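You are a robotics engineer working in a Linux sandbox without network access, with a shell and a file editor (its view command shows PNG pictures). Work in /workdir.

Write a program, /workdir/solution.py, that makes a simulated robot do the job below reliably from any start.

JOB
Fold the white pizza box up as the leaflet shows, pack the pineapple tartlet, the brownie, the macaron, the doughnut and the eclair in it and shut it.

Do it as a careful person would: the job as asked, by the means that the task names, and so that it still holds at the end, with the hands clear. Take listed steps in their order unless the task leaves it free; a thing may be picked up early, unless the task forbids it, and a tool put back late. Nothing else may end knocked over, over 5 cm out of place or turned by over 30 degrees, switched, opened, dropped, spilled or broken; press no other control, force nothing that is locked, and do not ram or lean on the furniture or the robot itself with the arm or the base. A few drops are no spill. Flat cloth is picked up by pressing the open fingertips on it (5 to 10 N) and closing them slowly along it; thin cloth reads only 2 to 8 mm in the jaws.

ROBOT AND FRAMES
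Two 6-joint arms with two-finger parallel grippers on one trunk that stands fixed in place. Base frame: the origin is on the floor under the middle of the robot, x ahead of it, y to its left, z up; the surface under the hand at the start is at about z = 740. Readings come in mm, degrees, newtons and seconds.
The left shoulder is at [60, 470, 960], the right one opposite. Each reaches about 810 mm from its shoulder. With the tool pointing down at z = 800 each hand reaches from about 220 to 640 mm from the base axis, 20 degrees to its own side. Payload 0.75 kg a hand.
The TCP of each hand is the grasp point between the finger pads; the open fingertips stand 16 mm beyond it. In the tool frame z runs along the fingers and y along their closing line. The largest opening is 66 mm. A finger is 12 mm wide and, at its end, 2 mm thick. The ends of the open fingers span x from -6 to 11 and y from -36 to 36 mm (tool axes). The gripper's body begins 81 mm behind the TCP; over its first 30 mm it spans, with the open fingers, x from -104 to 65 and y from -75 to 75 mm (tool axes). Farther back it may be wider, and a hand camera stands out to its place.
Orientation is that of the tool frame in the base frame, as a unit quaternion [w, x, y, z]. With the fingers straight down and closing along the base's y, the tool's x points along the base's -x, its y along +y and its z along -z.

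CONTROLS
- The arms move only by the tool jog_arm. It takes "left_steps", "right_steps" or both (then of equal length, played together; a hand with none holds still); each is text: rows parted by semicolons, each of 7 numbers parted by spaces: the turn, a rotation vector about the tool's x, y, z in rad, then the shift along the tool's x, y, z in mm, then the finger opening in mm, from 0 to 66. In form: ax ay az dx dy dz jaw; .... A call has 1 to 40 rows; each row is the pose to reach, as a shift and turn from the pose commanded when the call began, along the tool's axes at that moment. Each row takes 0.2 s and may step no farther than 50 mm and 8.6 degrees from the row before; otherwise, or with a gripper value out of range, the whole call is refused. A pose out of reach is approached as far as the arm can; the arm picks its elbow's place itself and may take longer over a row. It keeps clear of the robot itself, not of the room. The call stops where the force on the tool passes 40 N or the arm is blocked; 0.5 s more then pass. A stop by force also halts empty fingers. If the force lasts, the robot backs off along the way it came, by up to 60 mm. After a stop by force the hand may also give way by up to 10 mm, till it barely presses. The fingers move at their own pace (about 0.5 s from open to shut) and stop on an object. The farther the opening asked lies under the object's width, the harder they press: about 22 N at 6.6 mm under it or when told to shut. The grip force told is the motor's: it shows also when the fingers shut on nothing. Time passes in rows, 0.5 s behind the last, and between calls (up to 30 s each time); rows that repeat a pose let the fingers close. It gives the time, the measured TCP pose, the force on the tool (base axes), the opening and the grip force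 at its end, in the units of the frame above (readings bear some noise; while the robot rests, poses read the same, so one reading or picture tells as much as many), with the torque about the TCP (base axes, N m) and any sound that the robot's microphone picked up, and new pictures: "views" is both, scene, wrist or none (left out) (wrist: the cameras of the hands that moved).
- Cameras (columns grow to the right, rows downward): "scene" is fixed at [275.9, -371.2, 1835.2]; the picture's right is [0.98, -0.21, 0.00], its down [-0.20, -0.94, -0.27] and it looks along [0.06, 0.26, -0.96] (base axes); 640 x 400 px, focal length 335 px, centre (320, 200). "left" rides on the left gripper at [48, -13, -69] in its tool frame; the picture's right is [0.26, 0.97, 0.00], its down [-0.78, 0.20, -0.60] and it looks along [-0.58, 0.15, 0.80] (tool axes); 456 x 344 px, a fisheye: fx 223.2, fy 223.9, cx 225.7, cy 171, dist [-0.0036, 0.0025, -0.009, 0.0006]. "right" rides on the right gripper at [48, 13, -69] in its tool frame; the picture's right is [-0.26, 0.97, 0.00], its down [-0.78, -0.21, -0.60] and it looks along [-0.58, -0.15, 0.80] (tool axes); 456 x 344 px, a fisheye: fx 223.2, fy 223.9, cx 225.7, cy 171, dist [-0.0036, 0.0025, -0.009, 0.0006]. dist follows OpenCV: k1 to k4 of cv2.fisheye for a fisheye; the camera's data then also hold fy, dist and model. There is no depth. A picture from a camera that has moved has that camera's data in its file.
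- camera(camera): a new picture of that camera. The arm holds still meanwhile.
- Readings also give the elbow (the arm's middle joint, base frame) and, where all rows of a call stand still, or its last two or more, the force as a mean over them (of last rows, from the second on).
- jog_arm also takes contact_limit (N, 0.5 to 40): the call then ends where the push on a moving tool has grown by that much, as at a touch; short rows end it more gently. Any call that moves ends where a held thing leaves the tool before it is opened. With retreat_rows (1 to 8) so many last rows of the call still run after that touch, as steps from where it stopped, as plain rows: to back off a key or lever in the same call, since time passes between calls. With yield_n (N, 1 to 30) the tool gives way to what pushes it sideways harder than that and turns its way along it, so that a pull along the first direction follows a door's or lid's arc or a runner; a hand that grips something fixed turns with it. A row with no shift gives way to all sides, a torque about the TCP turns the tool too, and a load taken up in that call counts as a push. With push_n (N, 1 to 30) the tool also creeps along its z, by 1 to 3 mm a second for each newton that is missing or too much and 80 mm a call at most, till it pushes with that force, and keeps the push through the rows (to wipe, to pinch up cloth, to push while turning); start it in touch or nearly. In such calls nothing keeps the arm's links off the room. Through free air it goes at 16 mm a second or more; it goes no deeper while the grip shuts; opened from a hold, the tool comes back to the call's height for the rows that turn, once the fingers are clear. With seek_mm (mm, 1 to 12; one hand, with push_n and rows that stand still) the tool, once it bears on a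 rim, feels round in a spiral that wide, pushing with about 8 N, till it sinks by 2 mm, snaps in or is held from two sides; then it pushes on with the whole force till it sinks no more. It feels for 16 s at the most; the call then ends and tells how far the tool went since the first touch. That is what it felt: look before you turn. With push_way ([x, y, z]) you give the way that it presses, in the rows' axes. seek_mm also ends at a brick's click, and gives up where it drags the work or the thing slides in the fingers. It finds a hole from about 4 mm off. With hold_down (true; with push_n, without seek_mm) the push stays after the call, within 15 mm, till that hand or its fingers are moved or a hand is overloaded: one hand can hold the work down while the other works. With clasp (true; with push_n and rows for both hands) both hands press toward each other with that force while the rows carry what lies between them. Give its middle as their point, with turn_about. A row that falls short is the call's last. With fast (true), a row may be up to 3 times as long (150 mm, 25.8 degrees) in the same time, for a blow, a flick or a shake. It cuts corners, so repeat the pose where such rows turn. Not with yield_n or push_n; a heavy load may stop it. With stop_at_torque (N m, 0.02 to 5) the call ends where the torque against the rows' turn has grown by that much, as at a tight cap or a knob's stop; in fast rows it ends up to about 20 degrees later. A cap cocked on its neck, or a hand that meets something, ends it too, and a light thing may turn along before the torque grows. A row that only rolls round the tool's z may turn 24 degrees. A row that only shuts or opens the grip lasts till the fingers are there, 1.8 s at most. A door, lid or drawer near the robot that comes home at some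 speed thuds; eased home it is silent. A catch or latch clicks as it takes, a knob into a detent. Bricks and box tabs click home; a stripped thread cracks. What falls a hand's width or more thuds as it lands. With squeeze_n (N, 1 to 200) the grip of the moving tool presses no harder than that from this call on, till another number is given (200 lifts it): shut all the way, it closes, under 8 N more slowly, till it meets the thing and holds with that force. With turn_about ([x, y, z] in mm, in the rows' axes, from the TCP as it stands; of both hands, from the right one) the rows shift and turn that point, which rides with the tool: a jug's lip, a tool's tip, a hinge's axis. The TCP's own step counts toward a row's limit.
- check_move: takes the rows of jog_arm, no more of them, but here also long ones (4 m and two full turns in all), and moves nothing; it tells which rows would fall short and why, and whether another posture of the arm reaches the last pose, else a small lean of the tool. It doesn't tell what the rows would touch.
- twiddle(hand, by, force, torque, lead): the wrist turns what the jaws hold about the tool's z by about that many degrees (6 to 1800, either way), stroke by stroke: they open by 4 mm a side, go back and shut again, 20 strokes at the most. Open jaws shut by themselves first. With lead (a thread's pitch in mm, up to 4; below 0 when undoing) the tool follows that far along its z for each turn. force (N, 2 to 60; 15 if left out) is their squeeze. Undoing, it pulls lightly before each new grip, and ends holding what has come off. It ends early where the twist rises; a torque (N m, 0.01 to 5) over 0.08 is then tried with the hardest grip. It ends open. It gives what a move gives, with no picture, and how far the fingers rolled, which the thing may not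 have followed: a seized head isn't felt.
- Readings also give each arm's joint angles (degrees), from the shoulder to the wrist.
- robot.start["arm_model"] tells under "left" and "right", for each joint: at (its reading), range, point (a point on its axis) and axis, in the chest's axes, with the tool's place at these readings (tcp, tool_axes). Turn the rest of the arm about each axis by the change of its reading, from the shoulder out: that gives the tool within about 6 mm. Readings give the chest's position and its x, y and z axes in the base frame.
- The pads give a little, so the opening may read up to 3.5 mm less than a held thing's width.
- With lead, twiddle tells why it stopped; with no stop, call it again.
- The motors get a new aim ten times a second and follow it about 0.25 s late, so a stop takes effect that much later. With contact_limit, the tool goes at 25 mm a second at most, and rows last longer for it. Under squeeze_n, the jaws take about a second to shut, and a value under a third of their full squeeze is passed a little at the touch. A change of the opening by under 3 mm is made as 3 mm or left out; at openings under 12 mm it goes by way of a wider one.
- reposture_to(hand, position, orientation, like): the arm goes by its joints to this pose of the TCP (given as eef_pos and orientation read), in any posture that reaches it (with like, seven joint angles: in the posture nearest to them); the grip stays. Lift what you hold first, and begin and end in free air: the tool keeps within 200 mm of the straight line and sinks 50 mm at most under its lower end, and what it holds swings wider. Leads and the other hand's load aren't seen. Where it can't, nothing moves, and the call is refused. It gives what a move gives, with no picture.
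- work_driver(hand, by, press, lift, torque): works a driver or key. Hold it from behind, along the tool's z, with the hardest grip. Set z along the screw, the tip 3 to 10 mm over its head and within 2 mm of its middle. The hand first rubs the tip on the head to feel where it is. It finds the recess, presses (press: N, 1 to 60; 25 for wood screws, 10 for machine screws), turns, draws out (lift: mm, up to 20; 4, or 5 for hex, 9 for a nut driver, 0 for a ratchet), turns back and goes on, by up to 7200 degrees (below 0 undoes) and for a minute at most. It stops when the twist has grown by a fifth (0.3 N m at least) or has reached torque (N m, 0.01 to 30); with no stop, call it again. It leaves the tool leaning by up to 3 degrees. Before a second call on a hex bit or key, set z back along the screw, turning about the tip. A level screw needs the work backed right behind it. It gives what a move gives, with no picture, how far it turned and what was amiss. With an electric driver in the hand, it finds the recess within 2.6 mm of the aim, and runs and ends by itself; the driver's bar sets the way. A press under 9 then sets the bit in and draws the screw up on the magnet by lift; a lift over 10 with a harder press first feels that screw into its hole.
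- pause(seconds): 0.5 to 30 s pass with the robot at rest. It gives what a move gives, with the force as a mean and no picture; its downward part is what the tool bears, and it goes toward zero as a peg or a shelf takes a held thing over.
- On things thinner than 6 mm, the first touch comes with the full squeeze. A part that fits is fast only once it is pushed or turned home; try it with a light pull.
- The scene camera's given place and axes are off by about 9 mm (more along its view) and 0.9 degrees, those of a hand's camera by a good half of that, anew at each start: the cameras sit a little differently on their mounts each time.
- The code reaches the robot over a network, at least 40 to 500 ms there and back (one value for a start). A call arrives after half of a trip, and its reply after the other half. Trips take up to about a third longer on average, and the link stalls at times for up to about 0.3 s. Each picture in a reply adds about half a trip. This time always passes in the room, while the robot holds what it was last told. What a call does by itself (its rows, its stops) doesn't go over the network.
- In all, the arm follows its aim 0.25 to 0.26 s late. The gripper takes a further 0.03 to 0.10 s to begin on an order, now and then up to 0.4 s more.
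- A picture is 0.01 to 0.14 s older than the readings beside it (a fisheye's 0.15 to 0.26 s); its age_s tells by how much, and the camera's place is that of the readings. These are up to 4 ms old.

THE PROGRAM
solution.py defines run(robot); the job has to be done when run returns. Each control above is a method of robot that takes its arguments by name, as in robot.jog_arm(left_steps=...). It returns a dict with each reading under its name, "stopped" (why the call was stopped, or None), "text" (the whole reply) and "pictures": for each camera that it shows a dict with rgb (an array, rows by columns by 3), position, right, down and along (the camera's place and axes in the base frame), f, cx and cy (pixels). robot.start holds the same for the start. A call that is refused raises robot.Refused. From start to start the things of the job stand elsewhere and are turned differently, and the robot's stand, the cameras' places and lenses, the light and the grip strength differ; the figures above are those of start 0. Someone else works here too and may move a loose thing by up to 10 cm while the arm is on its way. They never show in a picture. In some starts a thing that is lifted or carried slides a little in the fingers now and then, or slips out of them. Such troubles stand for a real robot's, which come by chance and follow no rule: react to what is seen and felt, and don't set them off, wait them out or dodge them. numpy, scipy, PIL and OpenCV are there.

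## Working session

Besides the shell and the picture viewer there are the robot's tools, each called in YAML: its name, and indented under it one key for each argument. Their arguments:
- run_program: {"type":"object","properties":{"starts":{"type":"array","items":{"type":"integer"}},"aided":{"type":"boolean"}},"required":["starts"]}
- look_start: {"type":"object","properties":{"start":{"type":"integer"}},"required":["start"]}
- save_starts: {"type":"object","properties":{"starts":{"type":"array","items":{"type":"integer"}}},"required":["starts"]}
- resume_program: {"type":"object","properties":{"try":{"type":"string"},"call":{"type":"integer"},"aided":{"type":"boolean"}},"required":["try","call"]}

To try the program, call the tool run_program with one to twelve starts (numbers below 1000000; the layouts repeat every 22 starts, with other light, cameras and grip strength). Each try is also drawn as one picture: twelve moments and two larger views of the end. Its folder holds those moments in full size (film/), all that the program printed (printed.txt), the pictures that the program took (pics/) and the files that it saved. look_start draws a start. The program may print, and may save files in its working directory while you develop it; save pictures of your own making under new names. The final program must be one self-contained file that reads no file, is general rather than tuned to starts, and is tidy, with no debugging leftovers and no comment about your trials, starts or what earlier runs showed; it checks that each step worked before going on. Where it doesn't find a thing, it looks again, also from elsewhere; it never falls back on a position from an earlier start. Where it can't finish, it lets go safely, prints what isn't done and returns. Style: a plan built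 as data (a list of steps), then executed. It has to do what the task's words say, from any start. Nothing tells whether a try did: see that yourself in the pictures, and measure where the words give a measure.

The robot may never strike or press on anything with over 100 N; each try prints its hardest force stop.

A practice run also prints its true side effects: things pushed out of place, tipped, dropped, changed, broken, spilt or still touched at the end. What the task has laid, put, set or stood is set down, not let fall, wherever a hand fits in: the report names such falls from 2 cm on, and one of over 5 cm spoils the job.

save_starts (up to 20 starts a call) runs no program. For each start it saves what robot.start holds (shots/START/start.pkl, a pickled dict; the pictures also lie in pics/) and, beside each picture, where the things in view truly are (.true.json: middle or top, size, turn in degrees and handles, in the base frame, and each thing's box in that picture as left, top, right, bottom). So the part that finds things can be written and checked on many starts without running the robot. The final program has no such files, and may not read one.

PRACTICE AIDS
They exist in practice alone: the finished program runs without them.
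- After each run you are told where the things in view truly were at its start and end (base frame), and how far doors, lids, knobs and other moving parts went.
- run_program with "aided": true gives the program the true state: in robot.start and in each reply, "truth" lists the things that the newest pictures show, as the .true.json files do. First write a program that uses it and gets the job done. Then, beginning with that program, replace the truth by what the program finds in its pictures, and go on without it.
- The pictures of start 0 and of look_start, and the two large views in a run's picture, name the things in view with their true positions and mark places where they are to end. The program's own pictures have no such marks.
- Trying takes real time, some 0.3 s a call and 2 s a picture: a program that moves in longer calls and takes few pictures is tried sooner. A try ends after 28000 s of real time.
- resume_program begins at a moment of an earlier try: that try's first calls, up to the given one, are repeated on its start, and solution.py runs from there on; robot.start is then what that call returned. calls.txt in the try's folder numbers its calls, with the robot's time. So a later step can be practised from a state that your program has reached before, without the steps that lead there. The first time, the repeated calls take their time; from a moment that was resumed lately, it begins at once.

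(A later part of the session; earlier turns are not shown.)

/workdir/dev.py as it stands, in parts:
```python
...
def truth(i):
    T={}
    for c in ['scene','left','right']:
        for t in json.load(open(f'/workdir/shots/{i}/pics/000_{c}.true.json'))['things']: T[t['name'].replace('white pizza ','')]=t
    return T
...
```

```bash
cd /workdir && cat src/fit.py src/world.py src/hand.py
```

```text
from scipy import ndimage
NAMES=list(PANELS)
def _marks():
    """Short pieces of the blank's edges, creases and slots: (panel, middle, half-length vector, outward, kind)."""
    M=[]
    def line(name,a,b,out,kind,step=14.):
        a,b=np.array(a,float),np.array(b,float); n=max(1,int(round(np.linalg.norm(b-a)/step)))
        for k in range(n): M.append((NAMES.index(name),a+(b-a)*(k+.5)/n,(b-a)/n/2,out,kind))
    for name,p in PANELS.items():
        poly=p['poly']
        for i,(a,b) in enumerate(zip(poly,np.roll(poly,-1,0))):
            out=unit(np.cross(b-a,[0,0,1.])); out=out*np.sign(out@(a-poly.mean(0)))
            if i in p['free']: line(name,a,b,out,0)
            elif i==0 and name not in ('base','top','inner'): line(name,a,b,out,1,20.)
    for s in (-1,1): line('base',(s*39,100,0),(s*74,100,0),np.array([0,1.,0]),2,12.)
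    M=[m for m in M if not (NAMES[m[0]] in ('inner','front') and 35<abs(m[1][0])<78)]
    for s in (-1,1): line('inner',(s*42,216.1,0),(s*71,216.1,0),np.array([0,1.,0]),0)
    return [np.array(x) for x in zip(*M)]
M_PANEL,M_AT,M_HALF,M_OUT,M_KIND=_marks()
def stacked(F): return np.array([F[n][0] for n in NAMES]),np.array([F[n][1] for n in NAMES])
def hidden(F,eye,P,own=None,grow=1.5,slack=4.):
    """Which of the points P lie behind a panel, seen from eye."""
    out=np.zeros(len(P),bool)
    for k,n in enumerate(NAMES):
        R,t=F[n]; e=R.T@(eye-t); Q=(P-t)@R
        with np.errstate(divide='ignore',invalid='ignore'): s=e[2]/(e[2]-Q[:,2])
        s=np.nan_to_num(s,posinf=9,neginf=9)
        hit=(s>0)&(s<1)&(np.abs(Q[:,2])>CARD/2+.3)&((1-s)*np.linalg.norm(Q-e,axis=1)>slack)
        X=e+(Q-e)*s[:,None]; poly=PANELS[n]['poly']; c=poly.mean(0)
        for a,b in zip(poly,np.roll(poly,-1,0)):
            m=unit([a[1]-b[1],b[0]-a[0],0]); m=m*np.sign(m@(a-c)); hit&=(X-a)@m<grow
        if own is not None: hit&=own!=k
        out|=hit
    return out
def prepare(cam):
    if hasattr(cam,'lum'): return
    g=cam.rgb.astype(np.float32); cam.lum=cv2.GaussianBlur(np.log(.75*g[...,0]+.25*g[...,2]+8),(0,0),.7)
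    v=cv2.GaussianBlur(g.max(2),(0,0),1.); top=np.percentile(v,90)
    dark=cv2.morphologyEx((v<.36*top).astype(np.uint8),cv2.MORPH_OPEN,np.ones((5,5),np.uint8))
    dark[:2]=dark[-2:]=1; dark[:,:2]=dark[:,-2:]=1
    cam.clear=cv2.distanceTransform(1-dark,cv2.DIST_L2,3)
def sample(img,uv):
    uv=uv.astype(np.float32); flat=uv.reshape(uv.shape[0],-1,2)
    return cv2.remap(img,flat[...,0],flat[...,1],cv2.INTER_LINEAR,borderMode=cv2.BORDER_CONSTANT).reshape(uv.shape[:-1])
def match(cam,pose,angles,reach,skip=()):
    """For each visible mark the best edges within reach (px) across it. Gives panel, point, pixel, normal, offsets, scores."""
    prepare(cam); F=frames(pose,angles); Rs,ts=stacked(F); R,t=Rs[M_PANEL],ts[M_PANEL]
    eye=np.einsum('nji,nj->ni',R,cam.p-t)-M_AT; face=np.sign(eye[:,2]); rim=np.sign((eye*M_OUT).sum(1))
    fold=np.array([abs(angles.get(n,0.)) for n in NAMES])[M_PANEL]
    at=M_AT.copy(); at[:,2]=CARD/2*np.where(M_KIND==0,-face*rim,face)
    bent=(M_KIND==1)&(fold>25); at[bent]-=(M_OUT*(face*CARD/2*np.tan(np.radians(np.minimum(fold,90)/2)))[:,None])[bent]
    world=lambda X:np.einsum('nij,nj->ni',R,X)+t
    P=world(at); uv=cam.project(P); half=(cam.project(world(at+M_HALF))-cam.project(world(at-M_HALF)))/2
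    size=np.linalg.norm(half,axis=1); nrm=half[:,::-1]*[1,-1]/(size[:,None]+1e-9)
    side=((cam.project(world(at+M_OUT))-uv)*nrm).sum(1); nrm*=np.sign(side)[:,None]
    ok=((P-cam.p)@cam.R[:,2]>15)&(size>1.2)&(sample(cam.clear,uv[:,None])[:,0]>2)&~np.isin(M_PANEL,[NAMES.index(n) for n in skip])
    ok&=np.abs(eye[:,2])>.12*np.linalg.norm(eye,axis=1)
    ok[ok]=~hidden(F,cam.p,P[ok],M_PANEL[ok])
    i=np.flatnonzero(ok)
    if not len(i): return None
    rays=cam.ray(uv[i]+nrm[i]*5); beyond=cam.p+rays*np.clip((TABLE-5-cam.p[2])/np.minimum(rays[:,2],-1e-3),0,2000)[:,None]
    on_card=hidden(F,cam.p,beyond,M_PANEL[i],0,0)
    pad=7; off=np.arange(-reach-pad,reach+pad+1.)
    grid=uv[i,None,None]+nrm[i,None,None]*off[None,:,None,None]+half[i,None,None]*np.linspace(-.85,.85,7)[None,None,:,None]
    prof=sample(cam.lum,grid).mean(2); free=sample(cam.clear,grid).min(2)
    step=-ndimage.gaussian_filter1d(prof,1.,axis=1,order=1)*3.
    wide=np.clip(np.abs(side[i])*1.6,1.,3.)
    ridge=np.array([ndimage.gaussian_filter1d(p,w,order=2)*w*w*3 for p,w in zip(prof,wide)])
    kind=M_KIND[i]; high=P[i,2]>TABLE+7
    slit=(kind==0)&on_card&~high
    score=np.where(((kind==0)&~on_card&~high)[:,None],step,np.abs(step))
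    lines=((kind==1)&~bent[i])|(kind==2)
    score=np.where(lines[:,None],ridge*np.where(kind==1,3.,.7)[:,None],score)
    score[slit]=0; score[free<3.5]=0
    mid=score[:,pad:-pad]; lo,hi=score[:,pad-1:-pad-1],score[:,pad+1:score.shape[1]-pad+1]
    peak=np.where((mid>=lo)&(mid>hi)&(mid>.035)&(free[:,pad-1:-pad-1]>=3.5)&(free[:,pad+1:score.shape[1]-pad+1]>=3.5),mid,0)
    best=np.argsort(-peak,axis=1)[:,:3]; take=lambda a:np.take_along_axis(a,best,1)
    shift=best-reach+np.clip(.5*(take(lo)-take(hi))/(take(lo)-2*take(mid)+take(hi)-1e-9),-.5,.5)
    keep=~slit&(free[:,pad+reach]>=3.5)
    return dict(mark=i[keep],panel=M_PANEL[i][keep],at=at[i][keep],uv=uv[i][keep],nrm=nrm[i][keep],shift=shift[keep],
                score=np.minimum(take(peak),.25)[keep]/.25,trust=np.where(kind==1,.5,1.)[keep])
def across(cam,F,m):
    Rs,ts=stacked(F); P=np.einsum('nij,nj->ni',Rs[m['panel']],m['at'])+ts[m['panel']]
    return ((cam.project(P)-m['uv'])*m['nrm']).sum(1)
def adjust(model,x0,cov,reaches,x=None,skip=()):
    """Fits the numbers x, of which model(x) makes (cameras, box pose, hinge angles), to the cameras' pictures."""
    x=np.array(x0 if x is None else x,float); info=np.linalg.inv(cov)
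    for reach in reaches:
        cams,pose,angles=model(x); ms=[match(c,pose,angles,reach,skip) for c in cams]
        if not any(m and len(m['at']) for m in ms): return np.array(x0,float),cov,[None]*len(cams)
        def offsets(y):
            cams,pose,angles=model(y); F=frames(pose,angles)
            return np.concatenate([across(c,F,m) for c,m in zip(cams,ms) if m])
        cat=lambda k:np.concatenate([m[k] for m in ms if m])
        shift,score,trust=cat('shift'),cat('score'),cat('trust')
        r0=offsets(x); J=np.array([(offsets(x+.02*e)-r0)/.02 for e in np.eye(len(x))]).T
        d=np.zeros(len(x))
        for sigma in np.geomspace(max(reach*.6,1.),max(reach*.2,.8),6):
            err=shift-(r0+J@d)[:,None]; like=score*np.exp(-.5*(err/sigma)**2)
            w=like/(like.sum(1,keepdims=True)+.12); total=w.sum(1); target=(w*shift).sum(1)/(total+1e-9)
            W=total*trust/max(sigma,1.2)**2; H=J.T@(J*W[:,None])+info
            d=np.linalg.solve(H,J.T@(W*(target-r0))-info@(x-x0))
        x=x+d
    k=0
    for m in ms:
        if m: n=len(m['at']); m['weight']=total[k:k+n]; m['seen']=target[k:k+n]; m['miss']=(target-r0-J@d)[k:k+n]; k+=n
    return x,np.linalg.inv(H),ms
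def moved(cam,shift,turn):
    c=Cam.__new__(Cam); c.__dict__.update(cam.__dict__); c.p=cam.p+shift; c.R=rotmat(np.radians(turn))@cam.R; return c

def finger_marks(width):
    """Points on the fingers' outline as the hand's camera sees it, with their tangents and a point inside (tool axes)."""
    lines=[((7.89,2.43,15.56),(.206,.423,-1),np.linspace(4,38,8)),((-1.75,.17,15.37),(-.357,.098,-1),np.linspace(4,45,8)),
           ((7.89,.17,15.56),(-9.64,0,-.2),np.linspace(.25,.75,3))]
    out=[]
    for s in (-1,1):
        m=np.array([1,s,1])
        out+=[((np.array(a)+t*np.array(b)+[0,width/2,0])*m,np.array(b)*m,np.array([2,width/2+3,0])*m) for a,b,ts in lines for t in ts]
    return [np.array(x) for x in zip(*out)]
def nominal_mount(s):
    U,_,V=np.linalg.svd(np.array([[.2564*s,.9665,0],[-.7757,.2061*s,-.5965],[-.5767,.1525*s,.8026]]).T)
    return np.array([48,-12.7*s,-69.3]),U@V
MOUNT={'left':nominal_mount(1),'right':nominal_mount(-1)}
def joint_readings(side,o):
    q=np.delete(o[side+'_joint angles'],2); p,R=fk(side,q); J=jac(side,q)[:3]*np.pi/180
    return q+np.linalg.lstsq(J,np.array(o[side+'_eef_pos'])-p,rcond=None)[0]
class World:
    """What is known of the arms' errors, the cameras' mounts and the box, as a mean and a covariance."""
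    PART={'left':slice(0,15),'right':slice(15,30),'scene':slice(30,36)}
    BOX=slice(36,39+len(HINGES))
    def __init__(s):
        arm=[1,.7,.7,2.5,2.5,2.5]+[4,4,3]+[5,5,5,.5,.5,.5]
        s.x=np.zeros(s.BOX.stop); s.P=np.diag(np.array(arm+arm+[7,7,10,.7,.7,.7]+[20,20,5]+[.3]*len(HINGES))**2.)
    @property
    def pose(s): return s.x[36:39].copy()
    @property
    def angles(s): return dict(zip(HINGES,s.x[39:]))
    def spread(s,name): i=39+HINGES.index(name); return np.sqrt(s.P[i,i])
    def reset(s,i,value,spread):
        s.x[i]=value; s.P[i,:]=0; s.P[:,i]=0; s.P[i,i]=spread**2
    def expect(s,spread=10.,**angles):
        for n,a in angles.items(): s.reset(39+HINGES.index(n),a,spread)
    def loosen(s,mm=3.,deg=1.5,hinges=2.):
        i=np.arange(s.BOX.start,s.BOX.stop); s.P[i,i]+=np.array([mm,mm,deg]+[hinges]*len(HINGES))**2
    def tool(s,side,q,x=None):
        c=(s.x if x is None else x)[s.PART[side]]; p,R=fk(side,q+c[:6]); return p+c[6:9],R
    def solve(s,side,p,R,near=None):
        c=s.x[s.PART[side]]; q=ik(side,p-c[6:9],R,near); return None if q is None else q-c[:6]
    def camera(s,name,cam,q,x):
        c=x[s.PART[name]]
        if name=='scene': return moved(cam,c[:3],c[3:])
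        p,R=s.tool(name,q,x); out=moved(cam,0,np.zeros(3)); at,axes=MOUNT[name]
        out.p=p+R@(at+c[9:12]); out.R=R@rotmat(np.radians(c[12:]))@axes
        return out
    def see_fingers(s,side,cam,width):
        own=moved(cam,0,np.zeros(3)); own.p,own.R=MOUNT[side]
        i=np.arange(len(s.x))[s.PART[side]][9:]; P,T,S=finger_marks(width); grey=cam.rgb.astype(np.float32).mean(2)
        m=s.x[i].copy(); info=np.linalg.inv(s.P[np.ix_(i,i)]); at=lambda m:moved(own,m[:3],m[3:]).project
        for reach in (22,10,4,2):
            uv=at(m)(P); n=(at(m)(P+.1*T)-uv)[:,::-1]*[1,-1]; n/=np.linalg.norm(n,axis=1)[:,None]
            n*=np.sign(((uv-at(m)(S))*n).sum(1))[:,None]
            off=np.arange(-reach-4,reach+4.01,.25); prof=sample(grey,uv[:,None]+n[:,None]*off[None,:,None])
            rise=ndimage.gaussian_filter1d(prof,3,axis=1,order=1)[:,16:-16]*(prof[:,4:-28]<.45*np.percentile(grey,90))
            r=off[16:-16][rise.argmax(1)]; J=np.array([((at(m+.02*e)(P)-uv)*n).sum(1)/.02 for e in np.eye(6)]).T; d=np.zeros(6)
            for sigma in np.geomspace(reach,max(reach/5,.5),5):
                w=(rise.max(1)>2)/(1+((r-J@d)/sigma)**2)**2; H=J.T@(J*w[:,None])/max(sigma,1.)**2+info
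                d=np.linalg.solve(H,J.T@(w*r)/max(sigma,1.)**2-info@(m-s.x[i]))
            m+=d
        if w.mean()>.5: s.condition(np.eye(len(s.x))[i],s.P[np.ix_(i,i)],m-s.x[i],np.linalg.inv(H))
        return w.mean()
    def condition(s,A,S,change,C):
        K=s.P@A.T@np.linalg.inv(S); s.x=s.x+K@change; s.P=s.P-K@(S-C)@K.T; s.P=(s.P+s.P.T)/2
    def see(s,shots,reaches=(12,7,4,3),skip=(),keep=True):
        """shots: (camera's name, Cam, joint readings). Brings the knowledge in line with the pictures."""
        for n,c,q in shots: prepare(c)
        cams=[s.camera(n,c,q,s.x) for n,c,q in shots]; k=6*len(cams)
        A=np.zeros((k+3+len(HINGES),len(s.x))); A[k:,s.BOX]=np.eye(3+len(HINGES))
        for j,(n,c,q) in enumerate(shots):
            for i in np.arange(len(s.x))[s.PART[n]]:
                y=s.x.copy(); y[i]+=.05; d=s.camera(n,c,q,y)
                A[6*j:6*j+6,i]=np.r_[d.p-cams[j].p,np.degrees(rotvec(d.R@cams[j].R.T))]/.05
        S=A@s.P@A.T+np.diag(np.r_[np.tile([.6]*3+[.15]*3,len(cams)),np.full(3+len(HINGES),.01)]**2)
        y0=np.r_[np.zeros(k),s.x[s.BOX]]
        model=lambda y:([moved(c,y[6*j:6*j+3],y[6*j+3:6*j+6]) for j,c in enumerate(cams)],y[k:k+3],dict(zip(HINGES,y[k+3:])))
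        y,C,ms=adjust(model,y0,S,reaches,skip=skip)
        if keep: s.condition(A,S,y-y0,C)
        return model(y)[0],ms
from scipy.spatial import ConvexHull
from functools import lru_cache
def block(x,y,z): return np.array([(a,b,c) for a in x for b in y for c in z],float)
class Solid:
    """A convex body: its faces, and points along its edges."""
    def __init__(s,corners,step=6.):
        h=ConvexHull(corners); s.faces=np.unique(h.equations.round(5),axis=0)
        on=np.abs(corners@s.faces[:,:3].T+s.faces[:,3])<.02
        s.points=np.vstack([np.linspace(corners[i],corners[j],2+int(np.linalg.norm(corners[i]-corners[j])/step))
                            for i in h.vertices for j in h.vertices if i<j and (on[i]&on[j]).sum()>1])
        s.middle=corners.mean(0); s.size=np.linalg.norm(corners-s.middle,axis=1).max()
def gap(A,B,far=40.):
    """The least distance between two lists of (solid, rotation, shift), with the pair's numbers."""
    best=(far,None,None)
    for i,a in enumerate(A):
        for j,b in enumerate(B):
            if np.linalg.norm(a[1]@a[0].middle+a[2]-b[1]@b[0].middle-b[2])>a[0].size+b[0].size+best[0]: continue
            for (s,R,t),(s2,R2,t2) in ((a,b),(b,a)):
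                d=(((s.points@R.T+t-t2)@R2)@s2.faces[:,:3].T+s2.faces[:,3]).max(1).min()
                if d<best[0]: best=(d,i,j)
    return best
FINGER=np.vstack([block((-1.8,7.8),(0,2.4),(15.6,)),block((-22,20),(5.5,27),(-42,)),block((-22,20),(8,38),(-81,))])
FINGERS=[Solid(FINGER,3.),Solid(FINGER*[1,-1,1],3.)]
PALM=[Solid(block((-28,28),(-75,75),(-112,-81))),Solid(block((-34,34),(-34,34),(-225,-112)),12.),Solid(block((-112,-30),(-23,23),(-140,-96))),Solid(block((28,65),(-28,28),(-100,-60)))]
FOREARM=Solid(block((0,300),(-32,32),(-30,30)),12.)
PARTS=['finger+','finger-','rail','wrist','mount','camera','forearm']
def hand_solids(p,R,jaw): return [(f,R,p+R[:,1]*s*jaw/2) for f,s in zip(FINGERS,(1,-1))]+[(s,R,p) for s in PALM]
def arm_solids(world,side,q,jaw):
    c=world.x[world.PART[side]]; p,R,pts,ax=fk(side,q+c[:6],True); x=unit(pts[3]-pts[2])
    return hand_solids(p+c[6:9],R,jaw)+[(FOREARM,np.array([x,ax[2],np.cross(x,ax[2])]).T,pts[2]+c[6:9])]
SLABS={n:Solid(np.vstack([p['poly']+[0,0,z] for z in (-CARD/2,CARD/2)]),4.) for n,p in PANELS.items()}
def box_solids(pose,angles,names=NAMES):
    F=frames(pose,angles); return [(SLABS[n],*F[n]) for n in names]
PLATFORM=[(Solid(block((-100,170),(-610,610),(790,833)),10.),np.eye(3),np.zeros(3))]
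```

```bash
cd /workdir && for f in dbg common fold e3 e12 e14; do echo "#### $f"; cat src/$f.py; done; echo '#### dev'; cat dev.py
```

```text
#### dbg
import pickle,os
np.set_printoptions(precision=1,suppress=True,linewidth=170)
TN={'right side':'sideN','left side':'sideF','right front ear':'fearN','left front ear':'fearF','right back ear':'bearN','left back ear':'bearF','front wall':'front','wall top':'top','inner wall':'inner','back wall':'back','right lid wing':'wingN','left lid wing':'wingF'}
def true_state(o):
    T=o.get('truth') or []
    if isinstance(T,dict): T=T['things']
    out={}
    for t in T:
        n=t['name'].replace('white pizza box','').strip()
        if n=='': out['pose']=[*t['centre'],(t['yaw']%360)-180,t.get('tilt')]
        elif 'now' in t: out[TN.get(n,n)]=t['now']
    return out
def say(rig,tag='',arms='lr',frame=None):
    o=rig.last; T=true_state(o); f=frame or (lambda p:p)
    T=' '.join(f'{k}={v}' for k,v in T.items() if k=='pose' or abs(v)>1.5)
    print(tag,'t',o['t'],*[f"| {k[0]} {f(a.here().at)} off {f(a.here().at)-f(a.way().at)} Fz {a.felt[2]} w {a.width}" for k,a in rig.arm.items() if k[0] in arms],T,*[l for l in o['text'].split('\n') if 'sound' in l.lower() or 'click' in l or 'heard' in l])
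import glob
class Counted:
    def __init__(s,robot,n=0): s.robot=robot; s.n=n
    def __getattr__(s,k):
        v=getattr(s.robot,k)
        if k in ('start','Refused'): return v
        def call(**kw):
            o=v(**kw); s.n+=1; return o
        return call
def save(rig,tag=''):
    d={k:v for k,v in rig.__dict__.items() if k not in ('robot','last','truth')}
    pickle.dump(dict(x=rig.world.x,P=rig.world.P,arms={k:{n:v for n,v in a.__dict__.items() if n!='world'} for k,a in rig.arm.items()},notes=getattr(rig,'notes',{})),open(f'st{rig.robot.n}.pkl','wb'))
    print('saved',rig.robot.n,tag)
def restore(rig,d):
    rig.world.x,rig.world.P=d['x'],d['P']; rig.notes=d.get('notes',{})
    for k,v in d['arms'].items(): rig.arm[k].__dict__.update(v)
def resumed(robot,run,call):
    path=glob.glob(f'/workdir/runs/{run:03d}_*')[0]+f'/st{call}.pkl'
    rig=Rig(Counted(robot,call)); restore(rig,pickle.load(open(path,'rb'))); rig.got(robot.start); return rig
def clearance(rig,ways):
    """ways: side -> Way. Prints the gaps between the hands and to the platform."""
    S={k:arm_solids(rig.world,k,rig.arm[k].joints(w),w.jaw) for k,w in ways.items()}
    out=[(k,round(d),PARTS[i]) for k in S for d,i,j in [gap(S[k],PLATFORM)] if i is not None]
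    if len(S)==2:
        d,i,j=gap(S['left'],S['right'])
        if i is not None: out.append((round(d),PARTS[i],PARTS[j]))
    return out
_got=Rig.got
def _logged(s,o):
    _got(s,o)
    if 'short' in o['text']: print('TEXT',[l for l in o['text'].split('\n') if 'short' in l],[k for k in o if not k.startswith(('left','right'))])
    with open('log.txt','a') as f:
        for k,a in s.arm.items(): f.write(' '.join(map(str,[o['t'],int(k=='left'),*a.q,*a.cmd,*a.felt,*o[k+'_torque']]))+'\n')
    return o
Rig.got=_logged

def tell(rig,tag,arms='r',names=None):
    o=rig.last; T=true_state(o); out=[str(tag),'t%.0f'%o['t']]
    for k,a in rig.arm.items():
        if k[0] in arms:
            h,g=a.here(),a.way(); out.append(f"|{k[0]} {rig.local(h.at)} off {rig.axes.T@(h.at-g.at)} w {a.width}/{a.jaw:.1f} g {a.grip} F {a.felt}")
    out+=[f'{k}={v}' for k,v in T.items() if (k=='pose' or (abs(v)>1.5 if names is None else k in names))]
    print(*out,*[l[:150] for l in o['text'].split('\n') if 'sound' in l.lower() or 'click' in l or 'heard' in l])
def cheat(rig,pose=True):
    T=true_state(rig.last); W=rig.world
    if pose and 'pose' in T: W.x[36:39]=T['pose'][0],T['pose'][1],T['pose'][3]
    for k,v in T.items():
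        if k in HINGES: W.expect(2.,**{k:v})
#### common
def reaching(side,p,roll=0.):
    d=p-shoulder(side); return aimed(np.degrees(np.arctan2(d[1],d[0])),np.clip((np.hypot(*d[:2])-440)/5,0,50),roll)
def drag(rig,goal,spots,N=8):
    W=rig.world; p0=W.pose; at=lambda pose,k:np.r_[pose[:2],TABLE+CARD]+rz(pose[2])@[*spots[k],0]
    way=lambda pose,k,**kw:Way(at(pose,k),reaching(k,at(pose,k)),14,**kw)
    rig.move(**{k:[way(p0,k).plus([0,0,25],free=True),way(p0,k,speed=40),way(p0,k,force=(0,0,-N),rest=1)] for k in spots}); tell(rig,'pressed','lr')
    paths={}
    for k in spots:
        d=unit(at(goal,k)-at(p0,k)); paths[k]=[way(p0+(goal-p0)*t,k,force=np.array([0,0,-N])+d*N*.6,speed=50) for t in np.linspace(.1,1,10)]
    rig.move(**paths); tell(rig,'dragged','lr')
    rig.move(**{k:[rig.arm[k].here().but(force=(0,0,0)),rig.arm[k].here().plus([0,0,70],force=(0,0,0),jaw=66,rest=2)] for k in spots},views='wrist'); tell(rig,'up','lr')
    W.x[36:39]=goal; W.loosen(12,3,0)
    glance(rig,(20,12,7,4,3))
def glance(rig,reaches=(10,6,4,3)):
    o=rig.last; cams,ms=rig.world.see([(k,Cam(p),rig.arm[k].q) for k,p in o['pictures'].items()],reaches)
    print('seen',rig.world.pose,{k:round(v) for k,v in rig.world.angles.items() if abs(v)>2},[(len(m['weight']),round(m['weight'].mean(),2)) for m in ms if m],true_state(o).get('pose'))
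def sin(a): return np.sin(np.radians(a))
def cos(a): return np.cos(np.radians(a))
#### fold
WALL=51.2
def sprung(angle): return max(0.,.6*angle-8.5)
def raise_side(rig,name,side='right',v=-40):
    W,arm=rig.world,rig.arm[side]; s=1 if name=='sideF' else -1
    def pin(lean,jaw,inward=0.,down=22.,**kw):
        return Way(rig.at(s*(101.6-inset),v,CARD+1.8*max(0,sin(lean))),rig.axes@ry(-s*lean)@aimed(0,0,-90),jaw,s,rig.axes@[-s*inward,0,-down],**kw)
    for stroke in range(8):
        angle=W.angles[name]; inset=10. if angle<15 else 5.; wide=min(66,inset+WALL*cos(angle)+10)
        rig.move(**{side:pin(-3,wide,down=0).plus([0,0,20],rest=2,free=stroke==0)},views='wrist'); glance(rig)
        angle=W.angles[name]; span=inset+WALL*cos(angle)
        if angle>64: break
        rig.move(**{side:[pin(-3,wide,down=0).plus([0,0,5]),pin(-3,wide,down=0,speed=25),pin(-3,wide)]})
        path=[pin(-3,span-1,6,pinch=True,rest=3)] if angle<32 else [pin(-3,span,4),pin(0,14,4,speed=20),pin(2,4,4,pinch=True,rest=2)]
        rig.move(**{side:path},squeeze_n=12 if angle<15 else 200); tell(rig,'pinch')
        leans=np.r_[-2.5,-2,-1.5,-.5,1:23:2.5] if angle<3 else np.linspace(2,50,13)
        for part in np.array_split(leans,2):
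            rig.move(**{side:[pin(x,arm.width-1,11,pinch=True) for x in part]}); tell(rig,part[-1])
        held=arm.width; top=leans[-1]+np.degrees(np.arccos(np.clip((held-inset)/WALL,0,1)))*.8+6
        rest=sprung(top); wide=min(66,inset+WALL*cos(rest)+12)
        rig.move(**{side:[pin(leans[-1],min(66,held+20)),pin(leans[-1]*.6,wide,down=8),pin(5,wide,down=0).plus([0,0,4])]},squeeze_n=200); tell(rig,'open %.0f'%rest)
        W.loosen(8,1.5,0); W.expect(6,**{name:rest})
    else: raise Trouble('a side wall would not stay up')
    rig.move(**{side:arm.way().plus([0,0,60])})
#### e3
def run(robot):
    rig=Rig(robot); W=rig.world; L,R=rig.arm['left'],rig.arm['right']
    T=true_state(robot.start); print(T); W.x[36:39]=T['pose'][0],T['pose'][1],T['pose'][3]
    for k in ('left','right'):
        print(W.see_fingers(k,Cam(robot.start['pictures'][k]),rig.arm[k].width),W.x[W.PART[k]])
    for k in rig.arm: rig.sync(k)
    c=np.r_[W.pose[:2],0]
    looks=[((-70,190,850),-50,25,0,66,(-70,-260,850),40,10,0,66),
           ((30,160,830),-60,30,80,40,(40,-170,830),60,25,-80,40),
           ((-60,130,820),-40,10,-30,66,(-60,-190,820),50,5,20,66)]
    for a,h,t,r,j,a2,h2,t2,r2,j2 in looks:
        o=rig.move(views='wrist',left=Way(c+a,aimed(h,t,r),j,free=True,rest=2),right=Way(c+a2,aimed(h2,t2,r2),j2,free=True,rest=2))
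        for k in rig.arm:
            cam=Cam(o['pictures'][k]); a=rig.arm[k]; f=W.see_fingers(k,cam,a.width)
            cams,ms=W.see([(k,cam,a.q)],(24,14,8,4,3)); print(k,f,len(ms[0]['weight']),ms[0]['weight'].mean(),W.x[W.PART[k]],W.pose)
    print(np.sqrt(np.diag(W.P)))
    say(rig); print(o.keys()); save(rig,'s1'); print(os.getcwd(),os.listdir('.'),os.path.exists('/workdir/dev.py'))
#### e12
def run(robot):
    rig=resumed(robot,31,51); W=rig.world; side='right'; arm=rig.arm[side]; s=-1; v=-60; name='sideN'; Lw=51.2
    def push(th,d=12,P=0.,A=0.,out=0.,D=0.,**kw):
        lean=-3; along=np.array([-cos(th),sin(th)]); normal=np.array([sin(th),cos(th)])
        pad=min(90+lean-5.6,180); down=np.array([cos(max(pad,th)),-sin(max(pad,th))])
        p=Lw*along-1.4*normal+d*down+[-out,1.4]; f=P*normal-A*along
        return Way(rig.at(s*(101.6-p[0]),v,max(p[1],0)+.8),rig.axes@ry(-s*lean)@rx(10)@aimed(0,0,90),50,s,rig.axes@[-s*f[0],0,f[1]-D],**kw)
    hold=lambda N,**kw:Way(rig.at(0,70,CARD+1),rig.axes@aimed(-80,30,90),0,0,(0,0,-N),**kw)
    th=72
    rig.move(right=[arm.way().plus([0,0,70]),push(th,out=10).plus([0,0,35],free=True,rest=2)],views='wrist'); W.loosen(6,1.5,0); W.expect(3,sideN=72); glance(rig)
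    rig.move(left=[hold(0).plus([0,0,70],free=True),hold(0).plus([0,0,8]),hold(0,speed=40),hold(20)],right=[None,push(th,out=10)]); tell(rig,'held','lr')
    for top in (145,160,172,180):
        rig.move(right=[push(x,P=min((x-th)*.2,3)) for x in np.r_[np.arange(th,top,6),top]]); tell(rig,'want %.0f'%top,'lr')
        if top==180:
            rig.move(right=push(178,P=15)); tell(rig,'press')
            rig.got(rig.robot.pause(seconds=5)); tell(rig,'press')
        rest=.565*top-7.5
        rig.move(right=[push(x,out=o) for x,o in zip(np.linspace(top,rest-5,8)[1:],(0,0,0,0,3,6,10))]); tell(rig,'off'); save(rig)
        th=true_state(rig.last)[name]
        rig.got(rig.robot.pause(seconds=3)); tell(rig,'later')
    for x in (th-8,th-16,th-25):
        rig.move(right=[push(x,out=50-3)]); tell(rig,'back %.0f'%x)
        rig.move(right=[push(th,out=20)]); tell(rig,'free'); save(rig)
#### e14
def run(robot):
    rig=resumed(robot,30,8); W=rig.world
    rig.move(left=Way([380,150,860],aimed(-45,5),66,free=True))
    raise_side(rig,'sideN'); save(rig,'N')
    raise_side(rig,'sideF',v=-60); save(rig,'F')
#### dev
import sys,json,pickle,glob,os
import numpy as np, cv2
from PIL import Image, ImageDraw
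np.set_printoptions(precision=2,suppress=True,linewidth=170)
def use(*names,g=None):
    for n in names: exec(compile(open(f'/workdir/src/{n}.py').read(),n,'exec'),g)
use('kin','cam',g=globals())
def pic(path):
    d=json.load(open(path.replace('.png','')+'.json')); d['rgb']=np.array(Image.open(path.replace('.png','')+'.png').convert('RGB')); return d
def load(path): return Cam(pic(path))
def sheet(ims,cols,out='/workdir/v/a.png',scale=1.0):
    ims=[cv2.resize(i,None,fx=scale,fy=scale,interpolation=cv2.INTER_CUBIC if scale>1 else cv2.INTER_AREA) if scale!=1 else i for i in ims]
    h=max(i.shape[0] for i in ims); w=max(i.shape[1] for i in ims)
    W=np.zeros((h*((len(ims)+cols-1)//cols),w*cols,3),np.uint8)
    for k,i in enumerate(ims): W[h*(k//cols):h*(k//cols)+i.shape[0],w*(k%cols):w*(k%cols)+i.shape[1]]=i
    Image.fromarray(W).save(out)
def rundir(n): return glob.glob(f'/workdir/runs/{int(n):03d}_*')[0]
def truth(i):
    T={}
    for c in ['scene','left','right']:
        for t in json.load(open(f'/workdir/shots/{i}/pics/000_{c}.true.json'))['things']: T[t['name'].replace('white pizza ','')]=t
    return T
def rectify(cam,c,yaw,z=742.5,ur=(-180,180),vr=(-440,250),s=2.):
    v,u=np.meshgrid(np.arange(vr[1],vr[0],-1/s),np.arange(ur[1],ur[0],-1/s))
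    P=np.stack([u,v,0*u],-1)@rz(yaw).T+[c[0],c[1],z]
    uv=cam.project(P).astype(np.float32)
    return cv2.remap(cam.rgb,uv[...,0],uv[...,1],cv2.INTER_CUBIC)
use('box',g=globals())
def draw(cam,pose,angles={},scale=2,names=None,col=(255,0,0)):
    im=cv2.resize(cam.rgb,None,fx=scale,fy=scale,interpolation=cv2.INTER_CUBIC)
    F=frames(pose,angles)
    for n,p in PANELS.items():
        if names and n not in names: continue
        R,t=F[n]; poly=p['poly']
        for a,b in zip(poly,np.roll(poly,-1,0)):
            P=np.linspace(a,b,max(2,int(np.linalg.norm(a-b)/5)))@R.T+t
            ok=((P-cam.p)@cam.R[:,2])>5
            for x,y in (cam.project(P[ok])+.5)*scale-.5:
                if abs(x)<5000 and abs(y)<5000: cv2.circle(im,(int(round(x)),int(round(y))),1,col,-1)
    return im
use('fit','world','arm','hand','dbg',g=globals()); np.set_printoptions(precision=2)
def drawm(cam,m,scale=2):
    im=cv2.resize(cam.rgb,None,fx=scale,fy=scale,interpolation=cv2.INTER_CUBIC)
    if m is None: return im
    for uv,n,w,s,ms in zip(m['uv'],m['nrm'],m['weight'],m['seen'],m['miss']):
        x,y=((uv+n*(s-ms if w>.05 else 0))+.5)*scale-.5
        cv2.circle(im,(int(round(x)),int(round(y))),2,(0,200,0) if w>.5 else (255,0,0),-1)
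    return im
def show(run,sel=None,cols=3,scale=1.0,crop=None,pat='*'):
    fs=sorted(glob.glob(rundir(run)+f'/pics/{pat}.png')); fs=[f for f in fs if not os.path.basename(f).startswith('000')]
    if sel is not None: fs=[fs[i] for i in sel] if not isinstance(sel,slice) else fs[sel]
    ims=[]
    for f in fs:
        im=np.array(Image.open(f).convert('RGB'))
        if crop: im=im[crop[1]:crop[3],crop[0]:crop[2]]
        im=cv2.resize(im,None,fx=scale,fy=scale,interpolation=cv2.INTER_CUBIC); cv2.putText(im,os.path.basename(f)[:-4],(4,16),0,.55,(255,255,0),2); ims.append(im)
    sheet(ims,cols)
class Fake:
    def __init__(s,start=0): s.start=pickle.load(open(f'/workdir/shots/{start}/start.pkl','rb'))
def fake(run=None,call=None):
    rig=Rig(Fake())
    if run: restore(rig,pickle.load(open(rundir(run)+f'/st{call}.pkl','rb')))
    return rig
def canon(pose=(390,-100,0)):
    rig=Rig(Fake()); rig.world.x[36:39]=pose; return rig
def solids(rig,side,w):
    try: return arm_solids(rig.world,side,rig.arm[side].joints(w),w.jaw)
    except Trouble: return None
def audit(rig,frames_,skip={},far=40):
    """frames_: list of (ways dict, angles). skip: side -> (parts, panels) allowed to touch. Worst gaps."""
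    worst={}
    def note(k,d,what):
        if what is not None and (k not in worst or d<worst[k][0]): worst[k]=(round(float(d)),)+what
    for n,(ways,ang) in enumerate(frames_):
        S={k:solids(rig,k,w) for k,w in ways.items()}
        for k,v in S.items():
            if v is None: note(k+' reach',-99,(n,)); continue
            q=rig.arm[k].joints(ways[k]); note(k+' q3',q[2],(n,)); note(k+' q5',min(q[4],126-q[4]),(n,))
            d,i,j=gap(v,PLATFORM,far); note(k+' platform',d,i is not None and (PARTS[i],n) or None)
            note(k+' table',min((s.points@R.T+t)[:,2].min() for s,R,t in v[2:])-TABLE,(n,))
            names=[x for x in NAMES if x not in skip.get(k,())]
            d,i,j=gap(v[:2],box_solids(rig.world.pose,ang,names),far); note(k+' fingers',d,i is not None and (PARTS[i],names[j],n) or None)
            d,i,j=gap(v[2:],box_solids(rig.world.pose,ang),far); note(k+' body',d,i is not None and (PARTS[i+2],NAMES[j],n) or None)
        if len(S)==2 and all(v is not None for v in S.values()):
            d,i,j=gap(S['left'],S['right'],far); note('hands',d,i is not None and (PARTS[i],PARTS[j],n) or None)
    return worst
```

```bash
cd /workdir && ls v start0/pics runs/033_start10 | head -80; python - <<'EOF'
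from dev import *
T=truth(10)
for k,t in T.items(): print(k,{a:b for a,b in t.items() if a not in('name','box')})
EOF
```

```text
runs/033_start10:
calls.txt
film
film.png
log.txt
pics
printed.txt
solution.py

start0/pics:
000_left.json
000_left.png
000_right.json
000_right.png
000_scene.json
000_scene.png

v:
a.png
m0.png
m1.png
m2.png
m3.png
box {'centre': [426.0, -47.0, 741.0], 'size': [203.0, 213.0, 3.0], 'yaw': 176.0, 'tilt': 0, 'foot_top_z': [740.0, 743.0]}
pineapple tartlet {'centre': [353.0, 271.0, 756.0], 'size': [49.0, 49.0, 25.0], 'yaw': -76.0, 'tilt': 0, 'foot_top_z': [744.0, 769.0]}
box inside {'top': [426.0, -49.0, 743.0], 'size': [176.0, 176.0], 'yaw': 176.0}
brownie {'centre': [329.0, 370.0, 755.0], 'size': [40.0, 40.0, 22.0], 'yaw': -64.0, 'tilt': 0, 'foot_top_z': [744.0, 766.0]}
macaron {'centre': [433.0, 284.0, 756.0], 'size': [42.0, 42.0, 24.0], 'yaw': -76.0, 'tilt': 0, 'foot_top_z': [744.0, 768.0]}
doughnut {'centre': [508.0, 310.0, 754.0], 'size': [56.0, 56.0, 21.0], 'yaw': -76.0, 'tilt': 0, 'foot_top_z': [744.0, 765.0]}
eclair {'centre': [449.0, 397.0, 755.0], 'size': [28.0, 80.0, 22.0], 'yaw': -68.0, 'tilt': 0, 'foot_top_z': [744.0, 766.0]}
box right side {'centre': [299.0, -37.0, 741.0], 'moves': 'turns', 'axis': [0.08, 1.0, 0.0], 'pivot': [325.0, -39.0, 741.0], 'now': 0.0, 'shut_open': [90.0, 0.0]}
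box right front ear {'centre': [310.0, 95.0, 741.0], 'handles': [[316.0, 117.0, 741.0]], 'moves': 'turns', 'axis': [1.0, -0.08, 0.0], 'pivot': [307.0, 65.0, 741.0], 'now': -0.0, 'shut_open': [90.0, 0.0]}
box front wall {'centre': [436.0, 85.0, 741.0], 'moves': 'turns', 'axis': [1.0, -0.08, 0.0], 'pivot': [434.0, 59.0, 741.0], 'now': -0.0, 'shut_open': [90.0, 0.0]}
box wall top {'centre': [439.0, 113.0, 741.0], 'moves': 'turns', 'axis': [1.0, -0.08, 0.0], 'pivot': [438.0, 110.0, 741.0], 'now': -0.0, 'shut_open': [90.0, 0.0]}
box right back ear {'centre': [289.0, -169.0, 741.0], 'handles': [[292.0, -191.0, 741.0]], 'moves': 'turns', 'axis': [-1.0, 0.08, 0.0], 'pivot': [291.0, -140.0, 741.0], 'now': 0.0, 'shut_open': [90.0, 0.0]}
box inner wall {'centre': [441.0, 142.0, 741.0], 'handles': [[442.0, 159.0, 741.0]], 'moves': 'turns', 'axis': [1.0, -0.08, 0.0], 'pivot': [439.0, 117.0, 741.0], 'now': 0.0, 'shut_open': [90.0, 0.0]}
baking tray {'centre': [417.0, 338.0, 746.0], 'size': [200.0, 250.0, 12.0], 'yaw': -76.0, 'tilt': 0, 'foot_top_z': [740.0, 752.0]}
box back wall {'centre': [416.0, -179.0, 741.0], 'moves': 'turns', 'axis': [-1.0, 0.08, 0.0], 'pivot': [418.0, -154.0, 741.0], 'now': -0.0, 'shut_open': [90.0, 0.0]}
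box left side {'centre': [553.0, -57.0, 741.0], 'moves': 'turns', 'axis': [-0.08, -1.0, 0.0], 'pivot': [527.0, -55.0, 741.0], 'now': 0.0, 'shut_open': [90.0, 0.0]}
```

View /workdir/start0/pics/000_scene.png

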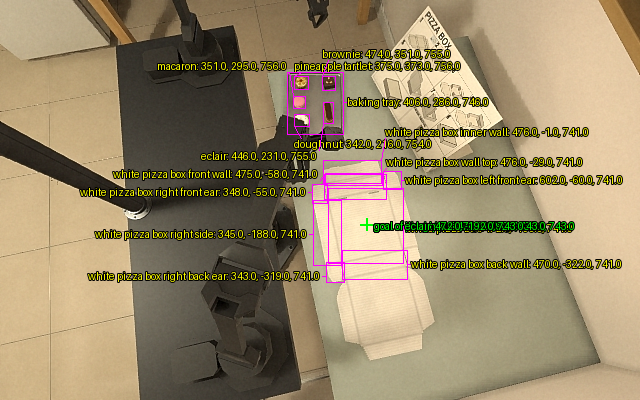

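```bash
cd /workdir && cat runs/033_start10/printed.txt; cat runs/031_start10/printed.txt | cut -c1-200 | tail -50
```

```text
seen [421.9 -96.2  -0.6] {} [(72, np.float64(0.82))] [416.0, -94.0, 742.0, 0.0, 0]
pinch t35 |r [-94.6 -42.4   2.4] off [-3.  -2.4 -0.4] w 59.1/60.2 g 9.3 F [-13.8  -9.1  24.9] pose=[413.0, -94.0, 741.0, 0.0, 0]
6.0 t38 |r [-87.1 -43.8   2.4] off [ 4.5 -3.8 -0.6] w 58.4/58.1 g 9.9 F [-10.9  -5.4  18.9] pose=[422.0, -95.0, 741.0, 0.0, 0] sideN=10.1
21.0 t40 |r [-87.2 -43.7   2.6] off [ 4.4 -3.7 -0.8] w 57.0/57.4 g 9.7 F [-10.6  -5.2  17.3] pose=[422.0, -95.0, 741.0, 0.0, 0] sideN=27.5
open 19 t44 |r [-92.2 -39.5   9.2] off [-0.6  0.5  2.2] w 64.4/66.0 g 0.1 F [ 8.8 10.6 -6.5] pose=[418.0, -95.0, 741.0, 0.0, 0] sideN=7.6
seen [423.6 -97.6  -0.8] {'sideN': 7} [(55, np.float64(0.83))] [418.0, -95.0, 741.0, 0.0, 0]
pinch t51 |r [-99.  -40.5   2.6] off [-2.4 -0.5 -0.2] w 52.8/54.8 g 9.9 F [-11.7  -6.9  21.3] pose=[416.0, -95.0, 741.0, 0.0, 0] sideN=7.6
26.0 t53 |r [-92.9 -42.4   2.8] off [ 3.7 -2.4 -0.8] w 51.1/51.8 g 9.2 F [-16.2  -7.3  20.2] pose=[423.0, -97.0, 741.0, -1.0, 0] sideN=38.5
50.0 t55 |r [-92.9 -44.1   3.7] off [ 3.7 -4.1 -0.5] w 46.9/50.1 g 9.7 F [-15.7  -5.9  18. ] pose=[427.0, -98.0, 741.0, -1.0, 0] sideN=59.9
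open 42 t59 |r [-95.5 -39.7   8.6] off [1.1 0.3 1.7] w 56.7/55.1 g 0.2 F [ 9.2 10.  -6.1] pose=[425.0, -98.0, 741.0, -1.0, 0] sideN=25.0
seen [ 431.3 -100.9   -1.2] {'sideN': 26} [(65, np.float64(0.78))] [425.0, -98.0, 741.0, -1.0, 0]
STOP stopped in row 2 (right hand): the force on the tool passed its limit at 40 N (the readings are from after the stop); the commanded pose is now the measured one
Traceback (most recent call last):
  File "solution.py", line 540, in run
    raise_side(rig,'sideN'); save(rig,'N')
    ~~~~~~~~~~^^^^^^^^^^^^^
  File "solution.py", line 527, in raise_side
    rig.move(**{side:path},squeeze_n=12 if angle<15 else 200); tell(rig,'pinch')
    ~~~~~~~~^^^^^^^^^^^^^^^^^^^^^^^^^^^^^^^^^^^^^^^^^^^^^^^^^
  File "solution.py", line 383, in move
    raise Stopped(o['stopped'] or 'a row fell short')
<run_path>.Stopped: stopped in row 2 (right hand): the force on the tool passed its limit at 40 N (the readings are from after the stop); the commanded pose is now the measured one
seen [422.2 -96.8  -0.5] {} [(71, np.float64(0.83))] [416.0, -94.0, 742.0, 0.0, 0]
pinch th 0.1 w 57.0/59.0 g 9.7 in -96.0 2.5 F [-11.8  -3.7  19. ] [414.0, -94.0, 741.0, 0.0, 0]
al 1 th 4.1 w 55.6/56.0 g 9.5 in -85.5 2.6 F [-12.1  -5.9  15.6] [426.0, -97.0, 741.0, -1.0, 0]
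al 11 th 14.5 w 54.9/54.6 g 10.2 in -82.9 2.6 F [-11.2  -5.7  12.5] [429.0, -98.0, 741.0, 0.0, 0]
al 21 th 24.0 w 51.4/53.9 g 7.4 in -83.8 3.0 F [-10.3  -5.4  12.8] [431.0, -99.0, 741.0, 0.0, 0]
open th 5.9 w 65.8/66.0 g 0.1 in -93.0 4.9 F [ 8.   9.3 -6.4] [424.0, -94.0, 741.0, 0.0, 0]
saved 16 
seen [430.1 -97.3  -0.3] {'sideN': 6} [(65, np.float64(0.82))] [424.0, -94.0, 741.0, 0.0, 0]
pinch th 6.0 w 53.5/57.9 g 10.9 in -101.2 2.6 F [-13.3  -5.3  22.3] [420.0, -94.0, 741.0, 0.0, 0]
al 5 th 14.1 w 52.1/52.5 g 12.7 in -86.9 2.8 F [-10.7  -5.5  14.7] [436.0, -98.0, 741.0, 0.0, 0]
al 29 th 34.7 w 47.9/51.1 g 10.6 in -86.9 3.5 F [-11.6  -4.9  12.9] [440.0, -99.0, 741.0, 0.0, 0]
al 49 th 54.8 w 47.2/46.9 g 11.8 in -85.9 4.3 F [-16.6  -6.6  16.5] [440.0, -99.0, 741.0, 0.0, 0]
open th 24.0 w 66.1/66.0 g 0.0 in -96.0 4.2 F [ 8.5  9.9 -6.7] [429.0, -95.0, 741.0, 0.0, 0]
saved 23 
seen [434.8 -99.    0. ] {'sideN': 27} [(64, np.float64(0.8))] [429.0, -95.0, 741.0, 0.0, 0]
pinch th 25.8 w 42.0/53.8 g 19.2 in -101.5 3.1 F [-9.5 -4.2 22.4] [429.0, -95.0, 741.0, 1.0, 0]
al 5 th 34.0 w 40.9/41.0 g 19.1 in -88.3 3.8 F [-13.1  -5.9  16.5] [443.0, -99.0, 741.0, 0.0, 0]
al 29 th 60.1 w 37.8/39.9 g 17.3 in -88.1 6.6 F [-13.6  -3.9  17.4] [444.0, -99.0, 741.0, 0.0, 0]
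al 49 th 91.5 w 24.8/36.8 g 14.3 in -84.7 17.3 F [-9.3 -3.8 22.5] [444.0, -99.0, 741.0, 0.0, 0]
open th 36.3 w 46.5/46.8 g 0.4 in -97.0 4.9 F [ 9.5 10.3 -6.3] [435.0, -96.0, 742.0, -1.0, 0]
saved 30 
seen [ 441.6 -100.9   -1.4] {'sideN': 37} [(64, np.float64(0.75))] [435.0, -96.0, 741.0, -1.0, 0]
pinch th 73.6 w 9.1/48.3 g 4.7 in -107.7 3.2 F [-1.2 -2.7 18.2] [428.0, -97.0, 741.0, -1.0, 0]
al 5 th 90.9 w 2.1/8.1 g 20.6 in -90.7 3.2 F [-12.8  -6.1  17. ] [445.0, -101.0, 741.0, -2.0, 0]
al 29 th 111.1 w 2.4/1.1 g 21.4 in -85.3 3.5 F [-11.7  -3.8  13.6] [450.0, -101.0, 741.0, -1.0, 0]
al 49 th 128.8 w 3.1/1.4 g 19.9 in -82.5 3.5 F [-12.5  -5.3  17.7] [453.0, -103.0, 741.0, -1.0, 0]
open th 68.0 w 25.5/25.1 g 0.0 in -95.6 3.8 F [ 9.1 10.2 -6.9] [441.0, -98.0, 741.0, -2.0, 0]
saved 37 
seen [ 442.7 -102.3   -2.2] {'sideN': 67} [(36, np.float64(0.71))] [441.0, -98.0, 741.0, -2.0, 0]
pinch th 86.4 w 2.1/26.2 g 20.1 in -104.2 3.0 F [-5.8 -1.3 19.5] [432.0, -100.0, 741.0, -1.0, 0]
al 5 th 93.1 w 2.1/1.1 g 19.7 in -87.1 3.2 F [-14.   -7.   17.4] [450.0, -106.0, 741.0, -3.0, 0]
al 29 th 111.8 w 2.4/1.1 g 20.4 in -85.5 3.7 F [-14.   -4.2  15.6] [451.0, -106.0, 741.0, -3.0, 0]
al 49 th 129.4 w 2.8/1.4 g 22.1 in -83.9 3.5 F [-15.2  -5.3  17. ] [453.0, -107.0, 741.0, -2.0, 0]
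open th 69.9 w 24.5/24.8 g 0.2 in -96.5 3.6 F [ 9.3  9.4 -6.7] [441.0, -102.0, 741.0, -3.0, 0]
saved 44 
seen [ 447.2 -106.5   -2.7] {'sideN': 70} [(36, np.float64(0.8))] [441.0, -102.0, 741.0, -3.0, 0]
pinch th 89.9 w 3.1/24.6 g 19.7 in -105.3 3.2 F [-6.1 -2.9 20.7] [435.0, -102.0, 741.0, -2.0, 0]
al 5 th 95.9 w 2.8/2.1 g 18.5 in -87.5 3.3 F [-13.4  -5.8  16.5] [453.0, -107.0, 741.0, -4.0, 0]
al 29 th 116.8 w 2.1/1.8 g 18.7 in -85.2 4.1 F [-13.7  -4.8  15.8] [455.0, -108.0, 741.0, -3.0, 0]
al 49 th 131.3 w 2.4/1.1 g 19.8 in -84.8 3.8 F [-14.9  -4.1  16.6] [456.0, -108.0, 741.0, -3.0, 0]
open th 72.0 w 24.5/24.4 g 0.1 in -96.4 3.7 F [ 9.5 10.9 -6.2] [445.0, -102.0, 741.0, -3.0, 0]
saved 51 
```

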